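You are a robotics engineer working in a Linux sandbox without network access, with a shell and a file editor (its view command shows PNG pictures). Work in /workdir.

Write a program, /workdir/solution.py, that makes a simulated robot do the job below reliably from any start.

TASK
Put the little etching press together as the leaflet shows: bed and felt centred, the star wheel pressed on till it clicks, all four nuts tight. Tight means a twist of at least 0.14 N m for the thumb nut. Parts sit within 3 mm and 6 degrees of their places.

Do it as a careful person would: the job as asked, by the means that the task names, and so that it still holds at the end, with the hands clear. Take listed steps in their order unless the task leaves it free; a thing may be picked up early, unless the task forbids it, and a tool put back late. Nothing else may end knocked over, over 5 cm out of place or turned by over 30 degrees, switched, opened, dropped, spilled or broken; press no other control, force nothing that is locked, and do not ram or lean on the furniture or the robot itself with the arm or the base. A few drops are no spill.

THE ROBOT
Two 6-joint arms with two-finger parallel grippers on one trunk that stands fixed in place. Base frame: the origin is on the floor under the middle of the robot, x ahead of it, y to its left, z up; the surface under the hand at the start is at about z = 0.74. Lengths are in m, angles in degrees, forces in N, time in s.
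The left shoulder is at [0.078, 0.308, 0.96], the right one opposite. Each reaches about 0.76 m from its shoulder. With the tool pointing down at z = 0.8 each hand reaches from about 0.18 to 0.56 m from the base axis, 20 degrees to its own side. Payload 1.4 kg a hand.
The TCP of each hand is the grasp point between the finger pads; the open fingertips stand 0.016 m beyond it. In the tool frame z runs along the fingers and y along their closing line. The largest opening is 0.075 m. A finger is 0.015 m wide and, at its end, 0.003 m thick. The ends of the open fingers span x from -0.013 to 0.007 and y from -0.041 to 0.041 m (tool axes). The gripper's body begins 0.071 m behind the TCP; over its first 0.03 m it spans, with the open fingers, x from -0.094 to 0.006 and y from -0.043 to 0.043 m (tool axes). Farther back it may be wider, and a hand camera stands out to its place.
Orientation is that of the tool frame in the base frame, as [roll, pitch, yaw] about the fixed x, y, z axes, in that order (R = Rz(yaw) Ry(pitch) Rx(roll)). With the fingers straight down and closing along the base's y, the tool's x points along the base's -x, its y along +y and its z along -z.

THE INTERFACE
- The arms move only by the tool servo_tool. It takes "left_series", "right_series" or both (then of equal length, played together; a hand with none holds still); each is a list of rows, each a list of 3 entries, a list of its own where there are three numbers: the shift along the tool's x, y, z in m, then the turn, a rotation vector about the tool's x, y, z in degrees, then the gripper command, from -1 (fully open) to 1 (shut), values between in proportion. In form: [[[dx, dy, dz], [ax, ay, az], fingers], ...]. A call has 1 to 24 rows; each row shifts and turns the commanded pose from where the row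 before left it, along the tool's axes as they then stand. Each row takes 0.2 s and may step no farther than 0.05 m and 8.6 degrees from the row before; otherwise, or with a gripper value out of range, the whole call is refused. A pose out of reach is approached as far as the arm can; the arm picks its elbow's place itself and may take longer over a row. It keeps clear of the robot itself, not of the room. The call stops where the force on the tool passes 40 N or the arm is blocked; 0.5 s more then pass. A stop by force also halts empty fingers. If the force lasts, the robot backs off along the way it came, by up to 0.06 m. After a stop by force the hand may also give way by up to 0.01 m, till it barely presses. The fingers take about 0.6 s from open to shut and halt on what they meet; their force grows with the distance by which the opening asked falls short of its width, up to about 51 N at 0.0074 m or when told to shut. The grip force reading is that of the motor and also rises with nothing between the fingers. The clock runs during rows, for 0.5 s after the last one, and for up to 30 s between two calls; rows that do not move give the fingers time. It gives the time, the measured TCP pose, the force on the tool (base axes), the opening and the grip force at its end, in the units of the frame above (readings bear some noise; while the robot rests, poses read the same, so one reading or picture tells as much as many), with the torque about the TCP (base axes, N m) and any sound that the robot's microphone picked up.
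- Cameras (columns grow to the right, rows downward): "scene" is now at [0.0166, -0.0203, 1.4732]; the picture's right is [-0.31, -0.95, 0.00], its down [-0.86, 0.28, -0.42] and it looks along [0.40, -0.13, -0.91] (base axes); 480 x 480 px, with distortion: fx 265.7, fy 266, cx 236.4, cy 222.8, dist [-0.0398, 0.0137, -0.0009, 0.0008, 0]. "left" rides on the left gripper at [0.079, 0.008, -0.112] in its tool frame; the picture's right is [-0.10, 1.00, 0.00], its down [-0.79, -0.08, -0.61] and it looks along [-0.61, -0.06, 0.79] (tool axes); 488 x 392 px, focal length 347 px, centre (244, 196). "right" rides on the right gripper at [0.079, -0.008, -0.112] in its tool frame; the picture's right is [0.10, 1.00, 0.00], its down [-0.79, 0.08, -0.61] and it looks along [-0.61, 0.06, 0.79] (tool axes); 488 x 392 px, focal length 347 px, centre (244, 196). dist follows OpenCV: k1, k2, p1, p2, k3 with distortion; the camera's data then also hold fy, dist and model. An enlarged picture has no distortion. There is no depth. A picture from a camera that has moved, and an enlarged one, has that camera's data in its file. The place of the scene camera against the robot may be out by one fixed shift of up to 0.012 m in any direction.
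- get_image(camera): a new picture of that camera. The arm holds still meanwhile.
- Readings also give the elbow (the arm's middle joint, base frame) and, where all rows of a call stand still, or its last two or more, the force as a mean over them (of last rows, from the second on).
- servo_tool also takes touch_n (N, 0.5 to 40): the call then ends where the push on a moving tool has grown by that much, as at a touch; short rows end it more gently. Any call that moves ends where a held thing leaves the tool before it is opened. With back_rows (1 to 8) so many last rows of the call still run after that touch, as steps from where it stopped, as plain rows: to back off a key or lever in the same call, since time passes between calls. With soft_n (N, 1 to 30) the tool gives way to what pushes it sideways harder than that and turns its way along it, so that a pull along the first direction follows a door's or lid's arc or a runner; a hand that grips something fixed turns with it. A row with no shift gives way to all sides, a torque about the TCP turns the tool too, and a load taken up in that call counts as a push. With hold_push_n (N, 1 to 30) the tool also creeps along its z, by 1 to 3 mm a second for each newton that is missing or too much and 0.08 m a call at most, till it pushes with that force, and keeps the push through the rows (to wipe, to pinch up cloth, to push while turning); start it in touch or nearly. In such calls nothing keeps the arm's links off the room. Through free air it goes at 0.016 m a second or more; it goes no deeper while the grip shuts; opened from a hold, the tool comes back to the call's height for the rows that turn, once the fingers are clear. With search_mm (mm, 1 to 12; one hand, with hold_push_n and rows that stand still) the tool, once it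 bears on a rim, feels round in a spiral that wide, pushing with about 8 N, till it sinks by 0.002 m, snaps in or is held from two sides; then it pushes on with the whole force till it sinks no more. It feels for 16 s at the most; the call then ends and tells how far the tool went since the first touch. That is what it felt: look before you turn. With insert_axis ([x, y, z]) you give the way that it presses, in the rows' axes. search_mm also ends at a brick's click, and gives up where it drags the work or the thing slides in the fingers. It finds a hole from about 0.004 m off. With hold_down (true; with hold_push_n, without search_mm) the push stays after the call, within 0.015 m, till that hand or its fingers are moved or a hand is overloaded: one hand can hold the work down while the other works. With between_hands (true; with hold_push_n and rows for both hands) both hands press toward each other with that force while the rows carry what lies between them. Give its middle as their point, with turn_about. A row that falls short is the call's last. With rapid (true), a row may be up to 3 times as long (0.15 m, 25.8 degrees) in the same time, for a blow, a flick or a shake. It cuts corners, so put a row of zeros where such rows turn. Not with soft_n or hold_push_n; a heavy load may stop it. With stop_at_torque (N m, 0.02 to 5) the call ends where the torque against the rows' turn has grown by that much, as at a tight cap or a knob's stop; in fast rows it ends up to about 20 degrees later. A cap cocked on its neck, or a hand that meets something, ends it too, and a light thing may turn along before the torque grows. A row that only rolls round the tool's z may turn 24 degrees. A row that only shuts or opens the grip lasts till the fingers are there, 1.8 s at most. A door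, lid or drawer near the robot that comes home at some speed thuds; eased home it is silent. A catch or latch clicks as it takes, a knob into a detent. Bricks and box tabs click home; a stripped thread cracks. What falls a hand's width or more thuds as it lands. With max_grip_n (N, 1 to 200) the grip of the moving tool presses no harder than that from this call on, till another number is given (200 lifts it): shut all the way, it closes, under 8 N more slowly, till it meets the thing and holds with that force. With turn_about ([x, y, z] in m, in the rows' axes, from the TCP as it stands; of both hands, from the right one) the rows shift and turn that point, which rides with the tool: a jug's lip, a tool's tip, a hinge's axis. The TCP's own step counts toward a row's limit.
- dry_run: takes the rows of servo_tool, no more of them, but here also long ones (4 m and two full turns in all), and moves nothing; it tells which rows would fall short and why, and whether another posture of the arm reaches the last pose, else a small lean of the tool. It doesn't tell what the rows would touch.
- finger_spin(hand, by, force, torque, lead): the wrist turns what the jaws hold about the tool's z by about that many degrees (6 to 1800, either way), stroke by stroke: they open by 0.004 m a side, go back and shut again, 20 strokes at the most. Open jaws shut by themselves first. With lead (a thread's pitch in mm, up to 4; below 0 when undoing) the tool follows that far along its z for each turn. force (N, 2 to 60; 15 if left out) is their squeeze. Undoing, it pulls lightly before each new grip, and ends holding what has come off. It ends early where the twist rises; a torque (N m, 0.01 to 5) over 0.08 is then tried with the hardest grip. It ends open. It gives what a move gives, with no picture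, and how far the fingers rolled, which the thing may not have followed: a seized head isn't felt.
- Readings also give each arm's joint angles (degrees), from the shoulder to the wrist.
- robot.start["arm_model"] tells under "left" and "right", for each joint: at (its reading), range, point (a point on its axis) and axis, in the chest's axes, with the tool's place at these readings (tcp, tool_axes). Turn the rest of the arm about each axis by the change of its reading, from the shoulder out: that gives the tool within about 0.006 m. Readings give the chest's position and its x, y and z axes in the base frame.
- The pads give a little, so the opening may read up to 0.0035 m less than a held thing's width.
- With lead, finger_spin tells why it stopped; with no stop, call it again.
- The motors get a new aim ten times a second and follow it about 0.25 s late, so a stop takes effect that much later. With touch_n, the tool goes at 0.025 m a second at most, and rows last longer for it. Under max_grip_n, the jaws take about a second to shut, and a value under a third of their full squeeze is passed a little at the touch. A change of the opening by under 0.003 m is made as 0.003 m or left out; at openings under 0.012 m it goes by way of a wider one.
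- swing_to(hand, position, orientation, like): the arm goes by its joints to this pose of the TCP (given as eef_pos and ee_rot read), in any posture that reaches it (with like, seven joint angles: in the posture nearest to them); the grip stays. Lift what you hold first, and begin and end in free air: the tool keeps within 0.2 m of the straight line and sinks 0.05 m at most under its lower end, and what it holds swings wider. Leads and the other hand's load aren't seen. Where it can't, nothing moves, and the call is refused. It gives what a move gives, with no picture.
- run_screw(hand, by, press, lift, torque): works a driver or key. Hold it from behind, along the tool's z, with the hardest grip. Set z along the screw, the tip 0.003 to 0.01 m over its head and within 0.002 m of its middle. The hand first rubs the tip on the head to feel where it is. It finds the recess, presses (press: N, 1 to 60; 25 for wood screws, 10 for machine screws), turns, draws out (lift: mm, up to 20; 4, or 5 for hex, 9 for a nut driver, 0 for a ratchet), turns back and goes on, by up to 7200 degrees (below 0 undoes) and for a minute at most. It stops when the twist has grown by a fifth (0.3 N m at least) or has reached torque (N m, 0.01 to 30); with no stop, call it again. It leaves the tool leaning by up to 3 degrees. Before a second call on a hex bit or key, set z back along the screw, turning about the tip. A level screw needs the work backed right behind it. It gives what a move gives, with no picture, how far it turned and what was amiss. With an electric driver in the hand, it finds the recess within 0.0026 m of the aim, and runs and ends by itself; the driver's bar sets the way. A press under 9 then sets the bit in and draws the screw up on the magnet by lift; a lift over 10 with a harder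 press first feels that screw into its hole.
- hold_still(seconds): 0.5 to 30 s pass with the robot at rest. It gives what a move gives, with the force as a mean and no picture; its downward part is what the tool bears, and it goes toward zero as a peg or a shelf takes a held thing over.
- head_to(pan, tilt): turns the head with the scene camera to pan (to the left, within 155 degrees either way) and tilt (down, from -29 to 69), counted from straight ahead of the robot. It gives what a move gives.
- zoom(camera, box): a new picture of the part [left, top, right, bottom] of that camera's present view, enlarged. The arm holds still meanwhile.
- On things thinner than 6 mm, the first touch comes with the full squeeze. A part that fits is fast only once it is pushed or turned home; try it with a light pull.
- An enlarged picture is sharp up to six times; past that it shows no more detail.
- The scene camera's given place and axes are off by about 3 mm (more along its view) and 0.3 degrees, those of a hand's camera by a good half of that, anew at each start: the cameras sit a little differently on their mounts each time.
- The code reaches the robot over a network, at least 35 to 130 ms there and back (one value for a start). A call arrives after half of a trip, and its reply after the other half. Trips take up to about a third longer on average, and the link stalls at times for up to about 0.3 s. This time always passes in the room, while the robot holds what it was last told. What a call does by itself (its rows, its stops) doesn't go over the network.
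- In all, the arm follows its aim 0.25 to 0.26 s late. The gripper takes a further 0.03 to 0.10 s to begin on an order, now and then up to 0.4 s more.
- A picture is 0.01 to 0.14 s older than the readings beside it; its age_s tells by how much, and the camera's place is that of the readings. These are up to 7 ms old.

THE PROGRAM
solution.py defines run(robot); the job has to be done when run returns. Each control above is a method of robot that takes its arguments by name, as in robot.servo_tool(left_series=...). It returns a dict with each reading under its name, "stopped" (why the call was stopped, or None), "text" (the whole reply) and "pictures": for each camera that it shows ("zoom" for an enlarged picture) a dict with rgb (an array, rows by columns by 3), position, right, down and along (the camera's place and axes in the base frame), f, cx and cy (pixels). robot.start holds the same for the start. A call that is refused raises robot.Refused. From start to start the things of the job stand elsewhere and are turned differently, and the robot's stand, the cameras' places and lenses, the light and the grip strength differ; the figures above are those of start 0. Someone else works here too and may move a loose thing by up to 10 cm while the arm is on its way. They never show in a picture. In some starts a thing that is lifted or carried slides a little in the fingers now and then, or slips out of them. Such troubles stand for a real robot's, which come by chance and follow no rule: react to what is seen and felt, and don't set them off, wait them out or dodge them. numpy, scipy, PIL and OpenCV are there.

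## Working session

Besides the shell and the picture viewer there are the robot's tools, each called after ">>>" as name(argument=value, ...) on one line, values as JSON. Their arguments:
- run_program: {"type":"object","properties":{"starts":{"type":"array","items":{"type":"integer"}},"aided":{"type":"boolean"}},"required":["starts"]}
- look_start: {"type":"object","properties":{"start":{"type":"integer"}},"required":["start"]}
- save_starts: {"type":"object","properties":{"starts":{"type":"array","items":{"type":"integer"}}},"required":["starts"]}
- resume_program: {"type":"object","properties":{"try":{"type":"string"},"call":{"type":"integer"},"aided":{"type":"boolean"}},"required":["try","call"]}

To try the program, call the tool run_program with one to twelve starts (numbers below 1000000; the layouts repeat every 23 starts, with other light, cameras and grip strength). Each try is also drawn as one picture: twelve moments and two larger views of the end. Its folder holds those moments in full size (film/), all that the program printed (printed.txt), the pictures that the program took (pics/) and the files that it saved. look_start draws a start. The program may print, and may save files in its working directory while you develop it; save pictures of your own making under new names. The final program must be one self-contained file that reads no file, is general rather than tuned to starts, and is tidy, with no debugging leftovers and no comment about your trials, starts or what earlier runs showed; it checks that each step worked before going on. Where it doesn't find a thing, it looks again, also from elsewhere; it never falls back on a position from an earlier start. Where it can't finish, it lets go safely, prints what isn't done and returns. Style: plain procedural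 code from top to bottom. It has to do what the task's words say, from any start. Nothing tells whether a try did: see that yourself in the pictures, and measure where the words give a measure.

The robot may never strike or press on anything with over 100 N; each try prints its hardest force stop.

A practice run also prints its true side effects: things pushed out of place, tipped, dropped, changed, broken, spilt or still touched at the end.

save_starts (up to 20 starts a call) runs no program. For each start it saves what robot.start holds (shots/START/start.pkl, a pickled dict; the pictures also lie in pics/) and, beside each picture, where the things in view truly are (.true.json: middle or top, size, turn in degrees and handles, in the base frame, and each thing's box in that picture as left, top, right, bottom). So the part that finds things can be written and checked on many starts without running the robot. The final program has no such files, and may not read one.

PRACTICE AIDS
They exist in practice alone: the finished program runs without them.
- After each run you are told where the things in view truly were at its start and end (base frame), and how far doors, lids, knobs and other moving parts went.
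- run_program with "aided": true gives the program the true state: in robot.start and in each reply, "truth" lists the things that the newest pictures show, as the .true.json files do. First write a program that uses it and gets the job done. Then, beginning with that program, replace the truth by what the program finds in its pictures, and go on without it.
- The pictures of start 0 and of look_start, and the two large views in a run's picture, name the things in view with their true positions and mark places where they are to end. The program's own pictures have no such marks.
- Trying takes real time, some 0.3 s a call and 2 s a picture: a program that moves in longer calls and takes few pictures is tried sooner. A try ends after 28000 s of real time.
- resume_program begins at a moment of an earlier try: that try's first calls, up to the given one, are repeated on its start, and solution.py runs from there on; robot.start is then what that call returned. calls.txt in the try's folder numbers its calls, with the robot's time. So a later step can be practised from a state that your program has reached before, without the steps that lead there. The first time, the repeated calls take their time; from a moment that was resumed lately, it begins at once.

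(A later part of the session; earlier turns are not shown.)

```bash
cd /workdir; ls; wc -l src/*; cat src/88*
```

```text
L.sh
S.sh
_e.py
build.py
dev
ed.py
lint.py
mon.sh
mont.py
pics
runs
shots
solution.py
src
src_033
src_037
src_038
src_040
src_041
src_044
src_046
src_047
src_048
start0
   214 src/10_geometry.py
   117 src/20_parts.py
    66 src/30_arm.py
   192 src/40_filter.py
   297 src/50_vision.py
   403 src/55_find.py
   337 src/60_motion.py
   213 src/65_survey.py
   269 src/70_grasp.py
   211 src/72_stance.py
   324 src/75_skills.py
   155 src/80_base.py
   292 src/85_seat.py
   243 src/87_fasten.py
   142 src/88_centre.py
    78 src/90_job.py
  3553 total


# ---------------------------------------------------------------- the bed and the felt in the middle

# How far short of an end a finger is set down before it pushes.
SPARE = 5.0


def layers():
    return [part for kind in LAYERS for part in parts_of(kind) if part.seated]


def off_centre():
    """How far the bed and the felt are from the middle of the press, in the base's axes."""
    return np.array([spot(inverse(where(world.base)) @ where(part)) * [1, 1, 0] for part in layers()])


def watch_bed():
    """Look where the bed, which rolls at a touch, and the felt on it are now."""
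    bed, felt = layers()
    loosen(bed, 1.3 * LAYER_PLAY)
    loosen(felt, 0.3 * LAYER_PLAY)
    for arm in world.arms:
        park(arm)
    measure(bed, SEATS['bed'][0], [world.scene])
    any(second_look(arm, bed, SEATS['bed'][0]) for arm in world.arms[::1 if spot(where(bed))[1] > 0 else -1])
    log('centre', off_centre().round(1).tolist())


def plan_push(part, move, x=0.0, raised_by=0.0):
    """The best way to push the bed or the felt with the back of a finger: at an end, or at x along a side.

    The move and the poses of the tool are given in the part's frame.
    """
    way, best = unit(move), Record(cost=np.inf)
    at = x * X - way * part.shape.high
    aside, inward, roll = np.array(list(itertools.product(range(-50, 51, 10), range(-20, 26, 5), SIGNS))).T
    depth = dict(bed=6.0, felt=2.6)[part.kind] - raised_by
    tips = np.c_[depth * np.tan((14 + inward).clip(0) * RAD), 0 * aside, 6 * np.abs(np.sin(aside * RAD)) - depth]
    rim = frame(at + part.shape.high * Z, -way, np.cross(way, Z), Z)
    turned = rim @ shift(tips) @ turn(Y, -inward) @ turn(X, aside) @ pointing(90 * roll)
    for arm, opening in itertools.product(world.arms, (24, 46)):
        tools = turned @ shift(-np.c_[1 + 0 * roll, roll * (opening / 2 + 3), 16 + 0 * roll])
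        costs = reach_cost(arm, where(part) @ tools, [25 * Z]) + (inward / dict(bed=15, felt=7)[part.kind]) ** 2
        costs[(inward < 0) & (part.kind == 'felt')] = np.inf
        some = cheapest(costs, 120)
        widths, things = np.full(len(some), opening + 2 * norm(move) + 6), obstacles(arm, layers())
        costs = costs[some] + room_cost(where(part) @ tools[some], widths, things, [20 * Z], 2)
        for i in cheapest(costs, 1):
            if costs[i] < best.cost:
                best = Record(cost=costs[i], part=part, at=at, move=move, arm=arm, tool=tools[some[i]], opening=opening)
    return best


def plan_side_push(part, raised_by):
    """The best way to push the bed or the felt sideways; the end that is pushed goes a little past the middle."""
    T, pushes = inverse(where(world.base)) @ where(part), []
    way = -np.sign(spot(T)[1]) * Y
    for x in (54, -54, 62, -62):
        length = min(1.6 * abs(spot(T)[1]), 1 - spot(T, x * X) @ way)
        pushes.append(plan_push(part, length * way, x, raised_by) if length > 1 else Record(cost=np.inf))
        pushes[-1].cost += abs(x) / 4 - 5 * length
    return min(pushes, key=lambda push: push.cost)


def look_at_end(push, share):
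    """Look at the end that is pushed, with this share of the usual play allowed; say whether it was seen."""
    moving = layers()[:1 + LAYERS.index(push.part.kind)]
    for layer in moving:
        loosen(layer, share * np.maximum(LAYER_PLAY, 3 * np.abs(push.effect)))
    ends = [apply(where(layer), layer.shape.corners[layer.shape.corners @ push.at > 0]) for layer in layers()]
    return push.part in look(push.arm.camera, [world.base] + moving, np.concatenate(ends), 20)


def reach_beside(push):
    """Set a finger down a little short of where it is to push."""
    part, arm = push.part, push.arm
    use(arm)
    set_fingers(arm, push.opening - 2 * SPARE, max_grip_n=15)
    travel(arm, hover_above(arm, where(part) @ push.tool, push.opening))
    look_at_end(push, 0.1)
    over = lifted(where(part) @ push.tool, 22)
    if not come_down(arm, over) and norm(spot(arm.tool) - spot(over)) > 9:
        raise Trouble(f'the fingers do not get to the {part.kind}')
    run_up = plan_run_up(arm, where(part) @ push.tool, Z)
    arrive(arm, lifted(where(part) @ push.tool, 10), run_up)
    look_at_end(push, 0.3)
    for height in (5, 0):
        arrive(arm, lifted(where(part) @ push.tool, height), run_up)
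    stay(arm)
    look_at_end(push, 0.3)


def carry_out(push):
    """Push the bed or the felt by opening the fingers beside it, a little wider each time, till it is far enough."""
    if push.cost == np.inf:
        raise Trouble('no way to push the bed or the felt to the middle')
    part, arm, way = push.part, push.arm, unit(push.move)
    # Pushed at one end of a side, the part swings about its other end.
    push.effect = np.r_[way, way[1] * Z / push.at[0] / RAD] / (1 + abs(way[1]))
    goal = spot(part.T, push.at + push.move) @ way
    reach_beside(push)
    left = min(goal - spot(part.T, push.at) @ way, norm(push.move) + 2)
    reach = between(arm.tool, where(part) @ push.tool)[:3] @ where(part)[:3, :3] @ way + left - 2.5
    most, expected = reach + 9, max(left - 2.5, 0)
    log('push', part.kind, push.at, push.move.round(1), f'left {left:.1f} reach {reach:.1f}', between(arm.tool, where(part) @ push.tool).round(1))
    while left > 0.6 and reach < most:
        for out in (reach - 1.75, reach, -SPARE):
            set_fingers(arm, push.opening + 2 * max(out, -SPARE))
        part.T = nudge(part.T, expected * push.effect)
        if not look_at_end(push, 0.5):
            break
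        left = goal - spot(part.T, push.at) @ way
        log('push reach', round(reach, 1), f'left {left:.1f}', between(arm.tool, where(part) @ push.tool).round(1), arm.force)
        reach += min(left, 2.0)
        expected = min(left, 2.0) / 2
    withdraw(arm)
    watch_bed()


def centre_sideways(within):
    """Push the bed and then the felt sideways, unless they are so near to the middle of the press."""
    for part, raised_by in itertools.product(layers(), (0, -0.8)):
        if abs(off_centre()[LAYERS.index(part.kind), 1]) > within:
            carry_out(plan_side_push(part, raised_by))


def centre_felt():
    """While the felt still lies free, push it along the bed to its middle."""
    felt = layers()[1]
    for raised_by in (0, -0.8, 0.8):
        if abs(spot(felt.T)[0]) > 1.2:
            carry_out(plan_push(felt, -spot(felt.T)[0].clip(-8, 8) * X, 0, raised_by))


def centre_bed(within):
    """Unless the bed and the felt are so near to the middle of the press, push the bed along until they are."""
    moves = np.arange(-10, 10.1, 0.1)[:, None] * X
    for _ in range(3):
        worst = norm(off_centre() + moves[:, None]).max(1)
        if norm(off_centre()).max() > max(within, worst.min() + 0.5):
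            carry_out(plan_push(layers()[0], moves[worst.argmin()]))
```

```bash
cd /workdir; cat src/90*; cat src/87*
```

```text
# ---------------------------------------------------------------- the job

def free_hands():
    """Put down what the hands hold, and take them out of the way."""
    for arm in world.arms:
        if room_along(arm, true_joints(arm)[None])[0] < 12:
            withdraw(arm)
        if arm.load:
            stow(arm)
        park(arm)


def attempt(step, *arguments, tries=6):
    """Run a step, and after each trouble free the hands and run it again; False if it never gets through."""
    for count in range(tries):
        try:
            if count:
                free_hands()
            step(*arguments)
            return True
        except Exception as trouble:
            print('Trouble:', trouble)
    return False


def set_down(arm):
    """Lower a load that finds no better place until it bears on something, and leave it there."""
    feel_toward(arm, lifted(arm.tool, TABLE - apply(where(arm.load), arm.load.shape.corners)[:, 2].min()), 4)
    let_go(arm, None)
    withdraw(arm)


def undone():
    """What is not done, in words."""
    left = [f'a {kind} is not in its place' for kind in SEATS if open_seats(kind)]
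    left += ['the wheel has not clicked'] * (not world.clicked)
    left += [f'the {kind} is not in the middle' for kind, off in zip(LAYERS, off_centre()) if norm(off) > 3]
    return left + ['a nut is not tight' for nut in parts_of('nut') if not nut.tight]


def assemble():
    """Mount the parts in the leaflet's order; False if one does not get to its place."""
    for kind in SEATS:
        if not attempt(mount, kind):
            return False
        if kind == 'felt' and attempt(watch_bed, tries=2):
            attempt(centre_bed, 6, tries=2)
            attempt(centre_sideways, 1.6, tries=2)
            attempt(centre_felt, tries=2)
    return True


def fasten():
    """Bring the nuts down in stages, so that the bridges stay level, and tighten each of them twice over."""
    for level in (3.0, 1.7, 0.4, None, None):
        for number in range(len(RODS)):
            attempt(screw, number, level)
        if level and level > 1 and attempt(watch_bed, tries=2):
            attempt(centre_sideways, 2.1, tries=1)
            attempt(centre_bed, 1.5, tries=2)
    if attempt(watch_bed, tries=2):
        attempt(centre_bed, 2.4, tries=2)


def run(robot):
    wake(robot)
    list_parts()
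    if attempt(get_ready, tries=3):
        attempt(place_base, tries=4)
        if assemble():
            fasten()
    if not attempt(free_hands, tries=3):
        for arm in world.arms:
            if arm.load:
                attempt(set_down, arm, tries=1)
    print('Not done: ' + '; '.join(undone()) if undone() else 'The press is put together.')


# ---------------------------------------------------------------- the wheel and the nuts

NUT_WIDTH, NUT_OPENING, PITCH = 23.2, 32.0, 1.0

# The twists (N m) beyond the joints' own drag from which a nut counts as snug and as tight, and the most to give it.
SNUG, TIGHT, MOST_TWIST = 0.08, 0.2, 0.5


def next_brace(arm, aims):
    """The best pose, in the base's frame, to hold the press down in, clear of the other hand's aims; or None.

    Each one that is used makes those like it dearer, for a brace is only asked for again if the last one did not do.
    """
    B, second = where(world.base), shapes_of(other(arm)) + [(gripper_shape(22), T) for T in aims]
    costs = brace_costs(arm, B) + crowding(inverse(B) @ other(arm).tool[None])[:, 0] / 2
    for used in world.braces:
        costs += 25 * np.exp(-(norm(between(used, braces().tools) * [1, 1, 1, 1.5, 1.5, 1]) / 70) ** 2)
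    some = cheapest(costs, 120)
    tools = B @ braces().tools[some]
    shapes = [(gripper_shape(0), tools)] + limbs(arm, solve(arm, tools))[1:]
    room = np.min([clearance(shape, poses, second, 40) for shape, poses in shapes], axis=0)
    for i in cheapest(np.where(room > 8, costs[some] + (40 - room) / 3, np.inf), 1):
        world.braces.append(braces().tools[some[i]])
        return world.braces[-1]


def hold_down(arm, brace):
    """Press the base onto the table with the shut fingers of an empty hand."""
    set_fingers(arm, 0, max_grip_n=15)
    travel(arm, lifted(where(world.base) @ brace, 40))
    look(arm.camera, [world.base] + parts_of('cheek'))
    for height in (25, 7):
        steer(arm, lifted(where(world.base) @ brace, height), 1.5)
    if norm(spot(arm.tool) - spot(lifted(where(world.base) @ brace, 7))) > 5:
        raise Trouble(f'the {arm.name} hand does not get onto the press')
    slide(arm, lifted(arm.tool, -10), 3, touch_n=8)
    if servo([(arm, [arm.aim] * 8)], hold_push_n=25, hold_down=True):
        raise Trouble(f'the {arm.name} hand cannot hold the press down')


def stand_back(arm):
    """Take a hand off the press and out of the way."""
    relax(arm)
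    withdraw(arm)
    park(arm)


def press(arm, most):
    """Push the wheel along its shaft, harder and harder until it clicks, and ease off again.

    Each joint is given its share of the push, so that the soft wrist keeps its angles and the wheel stays straight.
    """
    wrist, start, trim = STIFFNESS < 1, arm.read, np.zeros(6)
    for push in np.arange(6, most + 1, 4):
        trim += 0.8 * (start - arm.read)
        aim = np.where(wrist, start + trim, arm.read) + push * push_lead(arm, arm.read, where(world.base))
        poses = in_rows(arm, [forward(arm, aim)])
        stopped = servo([(arm, poses + poses[-1:] * 2)])
        log('press', push, stopped, 'F', arm.force, 'T', arm.torque, 'moved', (arm.read - start).round(1), 'lead', (aim - arm.read).round(1), between(forward(arm, start), forward(arm, arm.read)).round(1))
        if stopped or world.clicked or norm(spot(forward(arm, arm.read)) - spot(forward(arm, start))) > 25:
            break
    slack = np.where(wrist, start, arm.read - 0.3 * push * push_lead(arm, arm.read, where(world.base)))
    servo([(arm, in_rows(arm, forward(arm, np.linspace(solve(arm, arm.aim), slack, 10)[1:])))])


def press_home(arm, seat):
    """Press the wheel on until it clicks, with the other hand holding the base down if a light push does not do."""
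    helper = other(arm)
    for most in [16] + [42] * 6:
        if world.clicked:
            return
        lead = push_lead(arm, arm.read, where(world.base))
        aims = forward(arm, true_joints(arm) + np.array([[12], [24], [36]]) * lead)
        brace = next_brace(helper, aims) if most > 20 else None
        before = arm.tool
        if brace is None or attempt(hold_down, helper, brace, tries=1):
            press(arm, most)
        moved = between(before, arm.tool) * [1, 1, 0, 0, 0, 1]
        if brace is not None:
            attempt(stand_back, helper, tries=1)
        if norm(moved[:2]) > 9:
            world.base.T = flat(nudge(before, moved) @ inverse(before) @ world.base.T)
        loosen(world.base, six((2 + norm(moved[:2]) / 4, 0.01), (0.01, 1 + abs(moved[5]))))
        after_contact(arm, seat)


def press_again(wheel):
    """Take hold of the wheel on its shaft and press it home."""
    B, T = where(world.base), where(wheel)
    options = [pick for arm in world.arms for pick in picks(arm, wheel, T, grasps('wheel').costs, 100)]
    costs = np.array([pick.own + work_cost(pick.arm, 'wheel', B, inverse(B) @ T @ pick.hold[None])[0] for pick in options])
    for i in cheapest(costs, 1):
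        if grip(wheel, options[i]):
            wheel.seated, seat = False, SEATS['wheel'][0] @ symmetries('wheel', True)
            seat = seat[(seat[:, :3, :3] * (inverse(B) @ T)[:3, :3]).sum((1, 2)).argmax()]
            attempt(press_home, options[i].arm, seat, tries=1)
            release(options[i].arm, Record(seat=seat, number=0))


def round_rod(number, tool, angles):
    """The poses of a tool that turns a nut down its rod by these angles."""
    axis = where(world.base) @ SEATS['nut'][number]
    return axis @ shift(-PITCH / 360 * angles[:, None] * Z) @ turn(Z, -angles) @ inverse(axis) @ tool


def start_thread(arm, number):
    """Turn the nut in the hand onto its rod, and try with a light pull whether its thread has caught."""
    tools = round_rod(number, lifted(arm.tool, -1), np.arange(1, 21) * 7.5)
    free = np.minimum(leeway(arm, tools), leeway(arm, lifted(tools, 25))) > 3
    free &= room_along(arm, solve(arm, tools), 3, False) > 1
    follow(arm, tools[:max(np.r_[free, False].argmin(), 6)])
    relax(arm)
    before, aim = arm.tool, arm.aim
    slide(arm, lifted(before, 9), 3, touch_n=9)
    rise = spot(arm.tool, PINCH)[2] - spot(before, PINCH)[2]
    log('pull', round(rise, 1), arm.force, between(before, arm.tool).round(1))
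    if rise < 4.5:
        servo([(arm, in_rows(arm, [aim]))])
    return rise < 4.5


def stroke_for(nut):
    """The best stroke on a nut: the arm, its tool's first pose in the base's frame and the angle."""
    way, B, best = ways('nut', nut.number), where(world.base), Record(cost=np.inf)
    options = list(itertools.product(world.arms, (30, 60, 90, 120, 150)))
    costs = np.array([work_cost(arm, 'nut', B, way.tools, angle) + 500 / angle for arm, angle in options])
    costs += grasps('nut').costs[way.index] + way.costs / 2
    for k in np.argsort(costs.min(1)):
        arm, angle = options[k]
        for i in cheapest(costs[k], 150):
            if costs[k, i] < best.cost - 0.5:
                tools = B @ about_rod(way.tools[i], np.arange(0, angle + 1, 15))
                room = room_cost(tools, np.full(len(tools), NUT_WIDTH + 2), obstacles(arm, [nut]), [10 * Z]).max()
                best = min(best, Record(cost=costs[k, i] + room, arm=arm, tool=way.tools[i], angle=angle),
                           key=lambda stroke: stroke.cost)
    if best.cost == np.inf:
        raise Trouble('no way to turn a nut')
    return best


def nut_height(nut):
    return height_over(nut, SEATS['nut'][nut.number])


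def at_nut(nut, stroke, angles=0.0):
    """The poses of the tool, so far into a stroke, at a nut as it is seen now."""
    return where(world.base) @ shift(spot(nut.T) - spot(SEATS['nut'][nut.number])) @ about_rod(stroke.tool, angles)


def reach_nut(nut, stroke):
    """Bring the open fingers round a nut on its rod."""
    arm, seat = stroke.arm, SEATS['nut'][nut.number]
    use(arm)
    set_fingers(arm, NUT_OPENING)
    travel(arm, hover_above(arm, at_nut(nut, stroke), NUT_OPENING))
    if not measure(nut, seat, [arm.camera]):
        on_rod = nudge(nut.T, seat_miss(nut, seat) * [1, 1, 0, 1, 1, 0])
        restart(nut, where(world.base) @ on_rod, six(1.5, (2, 10)), world.base)
        if not second_look(arm, nut, seat):
            unseat(nut)
            nut.found = False
            raise Trouble('a nut has gone from its rod')
        travel(arm, hover_above(arm, at_nut(nut, stroke), NUT_OPENING))
    steer(arm, lifted(at_nut(nut, stroke), 17), 1.5, 1)
    look(arm.camera, [nut])
    steer(arm, lifted(at_nut(nut, stroke), 14), 1.2)
    if feel_toward(arm, at_nut(nut, stroke), 3):
        raise Trouble('the fingers do not get round a nut')


def note_twist(nut, twist):
    """Take in the twist read after a turn; while the nut is still high on its rod, that is the joints' drag."""
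    if nut_height(nut) > 5:
        nut.drags.append(twist)
    nut.twists = nut.twists[-9:] + [twist - np.clip(np.median(nut.drags or [0.09]), 0.03, 0.25)]
    nut.tight = sum(twist > TIGHT for twist in nut.twists) > 1


def last_twist(nut):
    """The greatest of a nut's last twists, for the twist dips where the fingers ride over its corners."""
    return max(nut.twists[-3:], default=0)


def turn_nut(nut, stroke, level, squeeze):
    """Grip a nut and turn it, in smaller steps as its twist grows, till the stroke ends or it is far enough."""
    arm, turned = stroke.arm, 0
    steer(arm, at_nut(nut, stroke), 1.5, 1)
    if norm(between(arm.tool, at_nut(nut, stroke))[:3]) > 9:
        raise Trouble('the fingers have caught on a nut')
    start, lead = arm.tool, between(forward(arm, arm.read), arm.aim)
    arm.fingers = 1.0
    while turned < stroke.angle and not (turned and far_enough(nut, level)):
        step = 7 if last_twist(nut) > SNUG else 26 if nut_height(nut) < 4.2 else 150
        goal = turned + step if turned + step < stroke.angle - 4 else stroke.angle
        tools = round_rod(nut.number, start, np.linspace(turned, goal, int((goal - turned) / 7.6) + 2)[1:])
        stopped = follow(arm, tools, lead, max_grip_n=squeeze, stop_at_torque=MOST_TWIST)
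        miss = between(tools[-1], arm.tool)
        log('stroke', nut.number, 'STOP' if stopped else '-', goal, arm.torque, arm.force, f'open {arm.opening:.1f}', miss.round(1), f'h {nut_height(nut):.2f}')
        if arm.opening < NUT_WIDTH - 4 or norm(miss[:3]) > 8 and not stopped or stopped and 'torque' not in stopped:
            set_fingers(arm, NUT_OPENING)
            raise Trouble('a stroke on a nut went astray')
        note_twist(nut, MOST_TWIST if stopped else arm.torque[2])
        turned = goal - max(miss[5], 0) * bool(stopped)
        if stopped:
            break
    nut.T = nudge(nut.T, -turned * np.r_[PITCH / 360 * Z, Z])
    loosen(nut, six((0.1, 0.3), (0.3, 8)))
    return turned


def far_enough(nut, level):
    """Whether a nut is down to a level (mm over its seat) or snug; with no level, whether it is tight."""
    if level is None:
        return nut.tight
    return nut_height(nut) < level or nut_height(nut) < 5 and last_twist(nut) > SNUG


def screw(number, level):
    """Turn the nut on a rod, stroke by stroke, down to a level or (None) tight."""
    mount('nut')
    nut = next(nut for nut in parts_of('nut') if nut.number == number)
    nut.tight, nut.twists = False, [last_twist(nut)]
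    if far_enough(nut, level):
        return
    stroke = stroke_for(nut)
    arm = stroke.arm
    reach_nut(nut, stroke)
    for count in range(3000 // stroke.angle):
        slipping = count > 0 and np.median(nut.twists) > SNUG
        turned = turn_nut(nut, stroke, level, 42 if slipping else 32)
        if far_enough(nut, level):
            break
        arm.fingers = fingers_for(NUT_OPENING)
        follow(arm, at_nut(nut, stroke, np.linspace(turned, 0, int(turned / 8) + 2)))
        if count % 2 == 0:
            look(arm.camera, [nut])
    relax(arm)
    set_fingers(arm, NUT_OPENING)
    withdraw(arm)
    if not far_enough(nut, level):
        raise Trouble('a nut turns without coming down')
```

```bash
cd /workdir; cat src/85*; cat src/20*
```

```text
# ---------------------------------------------------------------- bringing parts to their seats

def true_seat(kind, seat):
    """A seat, shifted sideways as far as the parts that form it are seen to be off their own places."""
    offsets = []
    for host in mounted():
        if (kind, host.kind) == ('felt', 'bed'):
            return shift(spot(host.T) * X) @ seat
        if (kind, host.kind) == ('wheel', 'drive'):
            offsets.append(spot(host.T, -70 * Y) - spot(SEATS['drive'][0], -70 * Y))
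        elif kind in ('drive', 'top', 'block') and host.kind == 'cheek' and spot(host.T)[1] * spot(seat)[1] > -500:
            offsets.append(spot(host.T, 112 * Z) - spot(SEATS['cheek'][host.number], 112 * Z))
    return shift(np.mean(offsets or [0 * Z], axis=0).clip(-1.5, 1.5) * (way_out(kind) == 0)) @ seat


def seat_miss(part, seat):
    """The step from where a part is to its seat, in the base's axes."""
    T, seat = inverse(where(world.base)) @ where(part), true_seat(part.kind, seat)
    miss = between(nearest_twin(part.kind, T, seat), seat)
    if part.kind in ROLLERS + ('nut', 'wheel'):
        miss[5 if part.kind == 'nut' else 4] = 0
    return miss


def height_over(part, seat):
    return -seat_miss(part, seat)[:3] @ way_out(part.kind)


def off_line(part, seat):
    """How far a part is to the side of the line along which it goes to its seat."""
    return norm(np.cross(seat_miss(part, seat)[:3], way_out(part.kind)))


def over_seat(arm, seat, height):
    """The pose of the tool that holds its load so far out from a seat."""
    kind = arm.load.kind
    return where(world.base) @ shift(height * way_out(kind)) @ true_seat(kind, seat) @ inverse(arm.load.T)


def measure(part, seat, cameras):
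    """Look at a part, its seat and the press around that; say whether the part was seen."""
    points = np.concatenate([apply(T, part.shape.corners) for T in (where(part), where(world.base) @ seat)])
    kinds = ('cheek', 'drive', 'bridge') + LAYERS * (part.kind in LAYERS)
    near = [neighbour for neighbour in mounted() if neighbour is not part and neighbour.kind in kinds]
    bodies, seen = [world.base] + near + [part], []
    for camera in cameras:
        before = inverse(where(cameras[0])) @ where(world.base)
        seen += look(camera, bodies, points, 25)
        moved = norm(between(before, inverse(where(cameras[0])) @ where(world.base))[:3])
        if camera is not cameras[0] and moved > 1.5:
            seen += look(cameras[0], bodies, points, 25)
    B = where(world.base)
    if world.base not in seen and world.base.last.amount > 60 and seek_base(surroundings([B])):
        if norm(between(B, where(world.base))) > 6:
            raise Trouble('the base has been moved')
    return part in seen


def second_look(arm, part, seat):
    """Have an empty hand look at a part and its seat from the side; say whether the part was seen."""
    if not go_to_see(arm, part):
        return False
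    seen = measure(part, seat, [arm.camera])
    park(arm)
    return seen


def line_up(arm, seat, aside, height):
    """Bring the load, by sight, to so far out from a seat that is moved by aside."""
    part = arm.load
    run_up = plan_run_up(arm, arm.tool, where(world.base)[:3, :3] @ way_out(part.kind))
    arrive(arm, over_seat(arm, aside @ seat, height + 6), run_up)
    measure(part, seat, [arm.camera, world.scene])
    for attempt in range(5):
        arrive(arm, over_seat(arm, aside @ seat, height), run_up)
        if not attempt:
            measure(part, seat, [arm.camera, world.scene])
        if off_line(part, aside @ seat) < 0.6 + 0.15 * attempt and abs(height_over(part, seat) - height) < 2.5:
            return


def push_in(arm, push, **options):
    """Push the load toward its seat with a force."""
    axis = arm.tool[:3, :3].T @ where(world.base)[:3, :3] @ -way_out(arm.load.kind)
    return servo([(arm, [arm.aim] * 10)], hold_push_n=push, insert_axis=axis.tolist(), **options)


def after_contact(arm, seat):
    """See how far out from its seat the load is, now that it may have been pushed about."""
    unsettle(arm)
    loosen(arm.load, six(0.3, 0.5))
    measure(arm.load, seat, [arm.camera, world.scene])
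    return height_over(arm.load, seat)


def slanted(seat, side, over, share=1.0):
    """The move that lowers the end of a roller on one side (1, -1 or 0 for neither) and shifts it so far to that side."""
    return shift(spot(seat) + over * side * Y) @ turn(X, -6 * share * side) @ shift(-spot(seat))


def tuck_poses(arm, plan, aside, side):
    """The way of a roller into its narrow gap: low end first, then against that side so that the high end clears."""
    stages = [(-1.3, -4.5, 1), (4, -4.5, 1), (3.5, -8, 0.85), (1.5, -12, 0.3), (0, -15, 0)]
    entry = ENTRY[arm.load.kind]
    return [over_seat(arm, aside @ slanted(plan.seat, side, over, share) @ plan.seat, max(entry + height, plan.drop))
            for over, height, share in stages]


def low_sides(arm, plan):
    """The sides on which the end of a roller can go in first, the better one first."""
    def room(side):
        tools = np.array(tuck_poses(arm, plan, np.eye(4), side))
        clear = room_along(arm, solve(arm, tools), 9, False).min()
        return min(leeway(arm, tools).min(), leeway(arm, lifted(tools[0], 18)), clear)

    return sorted((side for side in SIGNS if room(side) > 1.5), key=room, reverse=True) or [0]


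def enter(arm, plan, aside, side):
    """Line the load up and bring it a short way into the press; False if it is caught there."""
    part, entry = arm.load, ENTRY[arm.load.kind]
    if part.kind not in ROLLERS:
        line_up(arm, plan.seat, aside, entry + 3.5)
        return not feel_toward(arm, over_seat(arm, aside @ plan.seat, max(entry - 13, plan.drop or -2.5)), 1.6)
    line_up(arm, plan.seat, aside @ slanted(plan.seat, side, -1.3), entry + 6)
    creep(arm, tuck_poses(arm, plan, aside, side))
    return after_contact(arm, plan.seat) < max(entry - 9, plan.drop + 1.5) and abs(seat_miss(part, plan.seat)[3]) < 4.5


def lower(arm, plan, aside, side, searching):
    """Move the load on until it is near enough to its seat to be let go; False if it gets stuck."""
    kind, end = arm.load.kind, plan.drop or -2.5
    stuck = not enter(arm, plan, aside, side)
    if stuck and kind in ROLLERS:
        return False
    if not stuck and ENTRY[kind] - 13 > end:
        stuck = feel_toward(arm, over_seat(arm, plan.seat, end), 5, 14)
    reached = np.inf
    while (height := after_contact(arm, plan.seat)) > plan.drop + (2 if stuck else 2.5 if kind == 'block' else 3.5):
        if height > reached - 2:
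            return False
        reached = height
        if stuck and (height > ENTRY[kind] - 5 or kind == 'block'):
            if not searching or off_line(arm.load, plan.seat) > 4 or norm(seat_miss(arm.load, plan.seat)[3:]) > 8:
                return False
            push_in(arm, 8, search_mm=7)
            if off_line(arm.load, plan.seat) > 7:
                return False
        stuck = feel_toward(arm, over_seat(arm, plan.seat, end), 3, 14)
    return True


def lay_true(arm, plan):
    """Lift the bed or the felt a little and lay it down anew, until it is in the middle."""
    aside = np.zeros(3)
    for count in range(5):
        if norm(seat_miss(arm.load, plan.seat)[:2] * [0.6, 1]) < 0.8 + 0.1 * count:
            return
        seat = shift(aside) @ plan.seat
        creep(arm, [lifted(arm.tool, 7), over_seat(arm, seat, plan.drop + 9), over_seat(arm, seat, plan.drop or -0.5)])
        after_contact(arm, plan.seat)
        aside += seat_miss(arm.load, plan.seat)[:3] * [0.7, 0.5, 0]


def insert(arm, plan):
    """Bring the load into its seat, after each failure a little to another side; return the plan that worked."""
    part, entry, out = arm.load, ENTRY[arm.load.kind], way_out(arm.load.kind)
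    near, far = circle(0 * Z, out, 1.3, 5)[0][[0, 2, 4, 1, 3]], circle(0 * Z, out, 2.2, 6)[0][[0, 3, 1, 4, 2, 5]]
    unseen = 0
    for attempt, aside in enumerate([0 * Z] * (1 + (part.kind in ROLLERS + ('wheel',))) + [*near, 0 * Z, *far]):
        travel(arm, over_seat(arm, plan.seat, entry + 18))
        seen = measure(part, plan.seat, [arm.camera])
        if attempt in (1, 7) or not seen:
            seen |= second_look(other(arm), part, plan.seat)
        unseen = 0 if seen else unseen + 1
        if unseen > 1:
            raise Trouble(f'the {part.kind} is not seen in the fingers')
        sides = low_sides(arm, plan) if part.kind in ROLLERS else [0]
        searching = attempt >= dict(wheel=2, block=2).get(part.kind, 7)
        if lower(arm, plan, shift(aside), sides[attempt % len(sides)], searching):
            if part.kind != 'nut' or start_thread(arm, plan.number):
                return plan
        slide(arm, over_seat(arm, plan.seat, entry + 10), 5)
        unsettle(arm)
        plan = seat_plan(arm, part, plan.number, inverse(part.T), arm.width)
        if not plan:
            raise Trouble(f'the {part.kind} has turned too far in the fingers')
    raise Trouble(f'the {part.kind} does not go in')


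def sits(part, number):
    """Whether a part is in a seat; a nut, the wheel, the bed or the felt may have some way to go, a roller has play."""
    seat = SEATS[part.kind][number]
    miss, height = seat_miss(part, seat), height_over(part, seat)
    deep = abs(height) < 2.5 or 0 < height < dict(nut=12, wheel=7).get(part.kind, 0)
    aside = norm(miss[:2] * [1, 0.6]) if part.kind in ROLLERS else \
        norm(miss[:2] * [0.2, 1]) if part.kind in LAYERS else off_line(part, seat)
    play = 5 if part.kind == 'nut' and height < 5 else 2.2
    return deep and aside < play and norm(miss[3:]) < dict(bridge=9, nut=9, wheel=6).get(part.kind, 4)


def note_seated(part, number):
    """Note that a part sits in a seat: a roller can then be off only along its shaft, and the felt rides on the bed."""
    attach(part, world.base)
    part.seated, part.number = True, number
    B, seat = where(world.base), SEATS[part.kind][number]
    miss = seat_miss(part, seat)
    if part.kind in ROLLERS:
        restart(part, B @ nudge(part.T, miss * [1, 0, 1, 1, 0, 1]), ROLLER_PLAY, world.base)
    if part.kind in LAYERS:
        holder = parts_of('bed')[0] if part.kind == 'felt' else world.base
        restart(part, B @ nudge(true_seat(part.kind, seat), -miss * [1, 1, 0, 0, 0, 1]), LAYER_PLAY, holder)


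def unseat(part):
    attach(part, None)
    part.seated, part.number, part.twists, part.tight = False, None, [], False


def release(arm, plan):
    """Let go of a part at its seat and check that it sits there."""
    part = arm.load
    let_go(arm, world.base)
    withdraw(arm)
    seat = lifted(plan.seat, ENTRY['nut'] - 0.5) if part.kind == 'nut' else plan.seat
    for again in (False, True):
        restart(part, where(world.base) @ seat, LAYER_PLAY if part.kind in LAYERS else six(1.5, 2), world.base)
        part.found = second_look(arm, part, seat) if again else measure(part, seat, [arm.camera, world.scene])
        if part.kind == 'wheel' and world.clicked:
            part.T, part.found = nudge(part.T, seat_miss(part, seat)), True
        if part.found and sits(part, plan.number):
            return note_seated(part, plan.number)
    unseat(part)
    raise Trouble(f'the {part.kind} does not sit right')


def fetch(loose, number):
    """Take one of some loose parts such that it can go to a seat; return the arm and the plan, or None for now."""
    options = [(pick, part) for part in loose for pick in direct_picks(part, number, where(part))[:6]]
    best = Record(cost=np.inf)
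    for pick, part in sorted(options, key=lambda option: option[0].cost):
        plan = seat_plan(pick.arm, part, number, pick.square, pick.width) if pick.cost < best.cost - 2 else None
        if plan and max(pick.cost, pick.own + plan.cost) < best.cost:
            best = Record(cost=max(pick.cost, pick.own + plan.cost), pick=pick, part=part)
    if best.cost == np.inf:
        return get_at(loose, shunned_by_base(), where(world.base))
    if take(best.part, best.pick):
        plan = seat_plan(best.pick.arm, best.part, number, inverse(best.part.T), best.pick.width)
        return (best.pick.arm, plan) if plan else stow(best.pick.arm)


def advance(kind):
    """Do the next thing that brings a part of a kind nearer to its seat."""
    find_missing()
    loose = [part for part in loose_parts() if part.kind == kind]
    if not loose:
        for part in parts_of(kind):
            part.sought = False
        world.phantoms = []
        raise Trouble(f'a {kind} is not to be found')
    for part, number in itertools.product(loose, open_seats(kind)):
        if sits(part, number):
            return note_seated(part, number)
    strays = blockers(where(world.base)[None], kind == 'wheel')
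    if strays and strays[0].kind != kind:
        return get_at(strays[:1], shunned_by_base(), where(world.base))
    number = open_seats(kind)[0]
    fetched = fetch(strays[:1] or loose, number)
    if fetched:
        arm, plan = fetched
        world.clicked &= kind != 'wheel'
        plan = insert(arm, plan)
        if kind in LAYERS:
            lay_true(arm, plan)
        if kind == 'wheel':
            attempt(press_home, arm, plan.seat, tries=1)
        release(arm, plan)


def mount(kind):
    """Bring all parts of a kind to their seats."""
    for _ in range(5 * len(SEATS[kind]) + 5):
        if open_seats(kind):
            advance(kind)
    if open_seats(kind):
        raise Trouble(f'no headway with the {kind}')
    if kind == 'wheel' and not world.clicked:
        press_again(parts_of('wheel')[0])
        if not world.clicked:
            raise Trouble('the wheel does not click')


# ---------------------------------------------------------------- the parts

TABLE = 740.0
BOARD = 9.0
SLEEPER = 8.0
FEET = 4.0
ROD_TOP = 151.0
SIGNS = (1, -1)
ROLLERS = ('guide', 'top', 'drive')
LAYERS = ('bed', 'felt')
RODS = [(28 * sx, 38 * sy) for sx in SIGNS for sy in SIGNS]


def base_pieces():
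    """Origin under the middle of the plate, which stands on feet; the red mark is on the side of -y."""
    pieces = [box(-104.5, 104.5, -50.2, 50.2, 0, 12), box(-30, 30, -52, -50.2, 2.5, 10.5)]
    pieces += [dict(corners=box(-98, 98, -46, 46, -FEET, 0)['corners'])]
    pieces += [rod([x, y, 12], [x, y, ROD_TOP - 0.5], 2.73) for x, y in RODS]
    for x, y in itertools.product((78, -78), (35, -35)):
        pieces.append(box(x - 8.5, x + 8.5, y - 4.9, y + 4.9, 12, 58.5))
        for s in SIGNS:
            prong = [(x + s * 3.5, 58.5), (x + s * 8.5, 58.5), (x + s * 8.5, 68), (x + s * 5.5, 68), (x + s * 3.5, 65)]
            pieces.append(prism(prong, y - 4.9, y + 4.9, axis=1))
    return pieces


def cheek_pieces():
    pieces = [box(-6.5, 6.5, -8, 8, 0, 35)]
    for s in SIGNS:
        column = [(s * 6.5, 0), (s * 39, 0), (s * 39, 112), (s * 8.5, 112), (s * 6.5, 109)]
        pieces += [prism(column, -8, 8, axis=1), ring([s * 28, 0, 112], Z, 3.4), ring([s * 28, 0, 0], Z, 3.4)]
    return pieces


def roller_pieces(*lengths):
    return [rod([0, a, 0], [0, b, 0], radius) for a, b, radius in lengths]


def wheel_pieces():
    """Origin at the mouth of the hub's hole."""
    pieces = [rod([0, 0, 0], [0, 0, 32], 11)]
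    for d in (X, Y, -X, -Y):
        pieces += [rod(10.7 * d + 16 * Z, 41 * d + 16 * Z, 3), ball(46 * d + 16 * Z, 6)]
    return pieces


def block_pieces():
    return [box(-6, 6, -8, 8, -14, 14), box(-10, 10, 8.7, 11.5, -4, 14), box(-10, 10, -11.5, -8.7, -4, 14)]


def bridge_pieces():
    return [box(-39, 39, -8, 8, -5, 5)] + [ring([x, 0, z], Z, 3.4) for x in (28, -28) for z in (5, -5)]


def nut_pieces():
    """A twelve-sided head over a round collar."""
    corners = [(12 * np.cos(a), 12 * np.sin(a)) for a in np.arange(12) * 30 * RAD]
    head = prism(corners, -3, 7)
    head.update(lines=head['lines'][:24], rods=[(-3 * Z, 7 * Z, 11.85)])
    return [head, rod(-7 * Z, -3 * Z, 7), ring([0, 0, 7], Z, 3.1), ring([0, 0, -7], Z, 3.1)]


SHAPES = dict(
    base=make_shape(base_pieces(), 2),
    cheek=make_shape(cheek_pieces(), 1.5),
    guide=make_shape(roller_pieces((-29, 29, 7), (-41, -29, 3), (29, 41, 3))),
    drive=make_shape(roller_pieces((-29, 29, 15), (-58, -29, 6), (29, 47, 6), (-70, -58, 4))),
    wheel=make_shape(wheel_pieces()),
    bed=make_shape([box(-100, 100, -28, 28, -5, 5)], 1.5),
    felt=make_shape([box(-70, 70, -27, 27, -2.5, 2.5)], 1.5),
    top=make_shape(roller_pieces((-29, 29, 15), (-47, -29, 6), (29, 47, 6))),
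    block=make_shape(block_pieces(), 0.7),
    bridge=make_shape(bridge_pieces()),
    nut=make_shape(nut_pieces(), 0.7))

SWEPT_WHEEL = make_shape([rod([0, 0, 0], [0, 0, 32], 11), rod([0, 0, 10], [0, 0, 22], 53)], 20)
PLATE = [box(-105, 105, -52, 52, -3, 70), box(-42, 42, -52, 52, 0, 156)]
FOOTPRINTS = [make_shape(PLATE, 50),
              make_shape(PLATE + [box(-22, 22, -82, -52, 1, 105), box(-53, 53, -90, -52, 12, 95)], 50)]

# The places of the parts in the frame of the base.
SEATS = dict(
    cheek=[shift([0, y, 12]) for y in (38, -38)],
    guide=[shift([x, 0, 62]) for x in (78, -78)],
    drive=[shift([0, 0, 54])],
    wheel=[shift([0, -57, 54]) @ turn(X, 90)],
    bed=[shift([0, 0, 74])],
    felt=[shift([0, 0, 81.5])],
    top=[shift([0, 0, 99])],
    block=[shift([0, y, 119]) for y in (38, -38)],
    bridge=[shift([0, y, 138]) for y in (38, -38)],
    nut=[shift([x, y, 150]) for x, y in RODS])

# Height of a finger along the tool's z, its extent in x there and its thickness.
FINGER = [(16, -5, 7, 3), (6, -14, 7.4, 5.5), (-12, -27, 8, 10.5), (-30, -42, 9, 17), (-44, -60, 9.5, 22),
          (-55, -94, 10, 30), (-68, -94, 10, 30)]
# The corners of the gripper that come nearest to the ground as it leans.
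BULGES = [(-94, 48, -55), (19, 50, -68), (107, 26, -115)]
WIDEST = 75.0
PINCH = np.array([-2, 0, 8.])


@functools.cache
def gripper_shape(opening, with_camera=True):
    """The gripper in the tool's frame, for an opening in whole mm."""
    pieces = [box(-94, 19, -50, 50, -88, -68), box(-88, -68, -15, 15, -109, -88),
              rod([-44, 0, -88], [-44, 0, -200], 31)]
    if with_camera:
        pieces += [box(-13, 80, -14, 14, -128, -108), box(72, 107, -26, 26, -141, -115)]
    for s in SIGNS:
        inner = s * opening / 2
        slices = [[(x0, inner, z), (x1, inner, z), (x1, inner + s * t, z), (x0, inner + s * t, z)]
                  for z, x0, x1, t in FINGER]
        pieces += [loft(a, b) for a, b in zip(slices, slices[1:])]
    return make_shape(pieces, 20)
```

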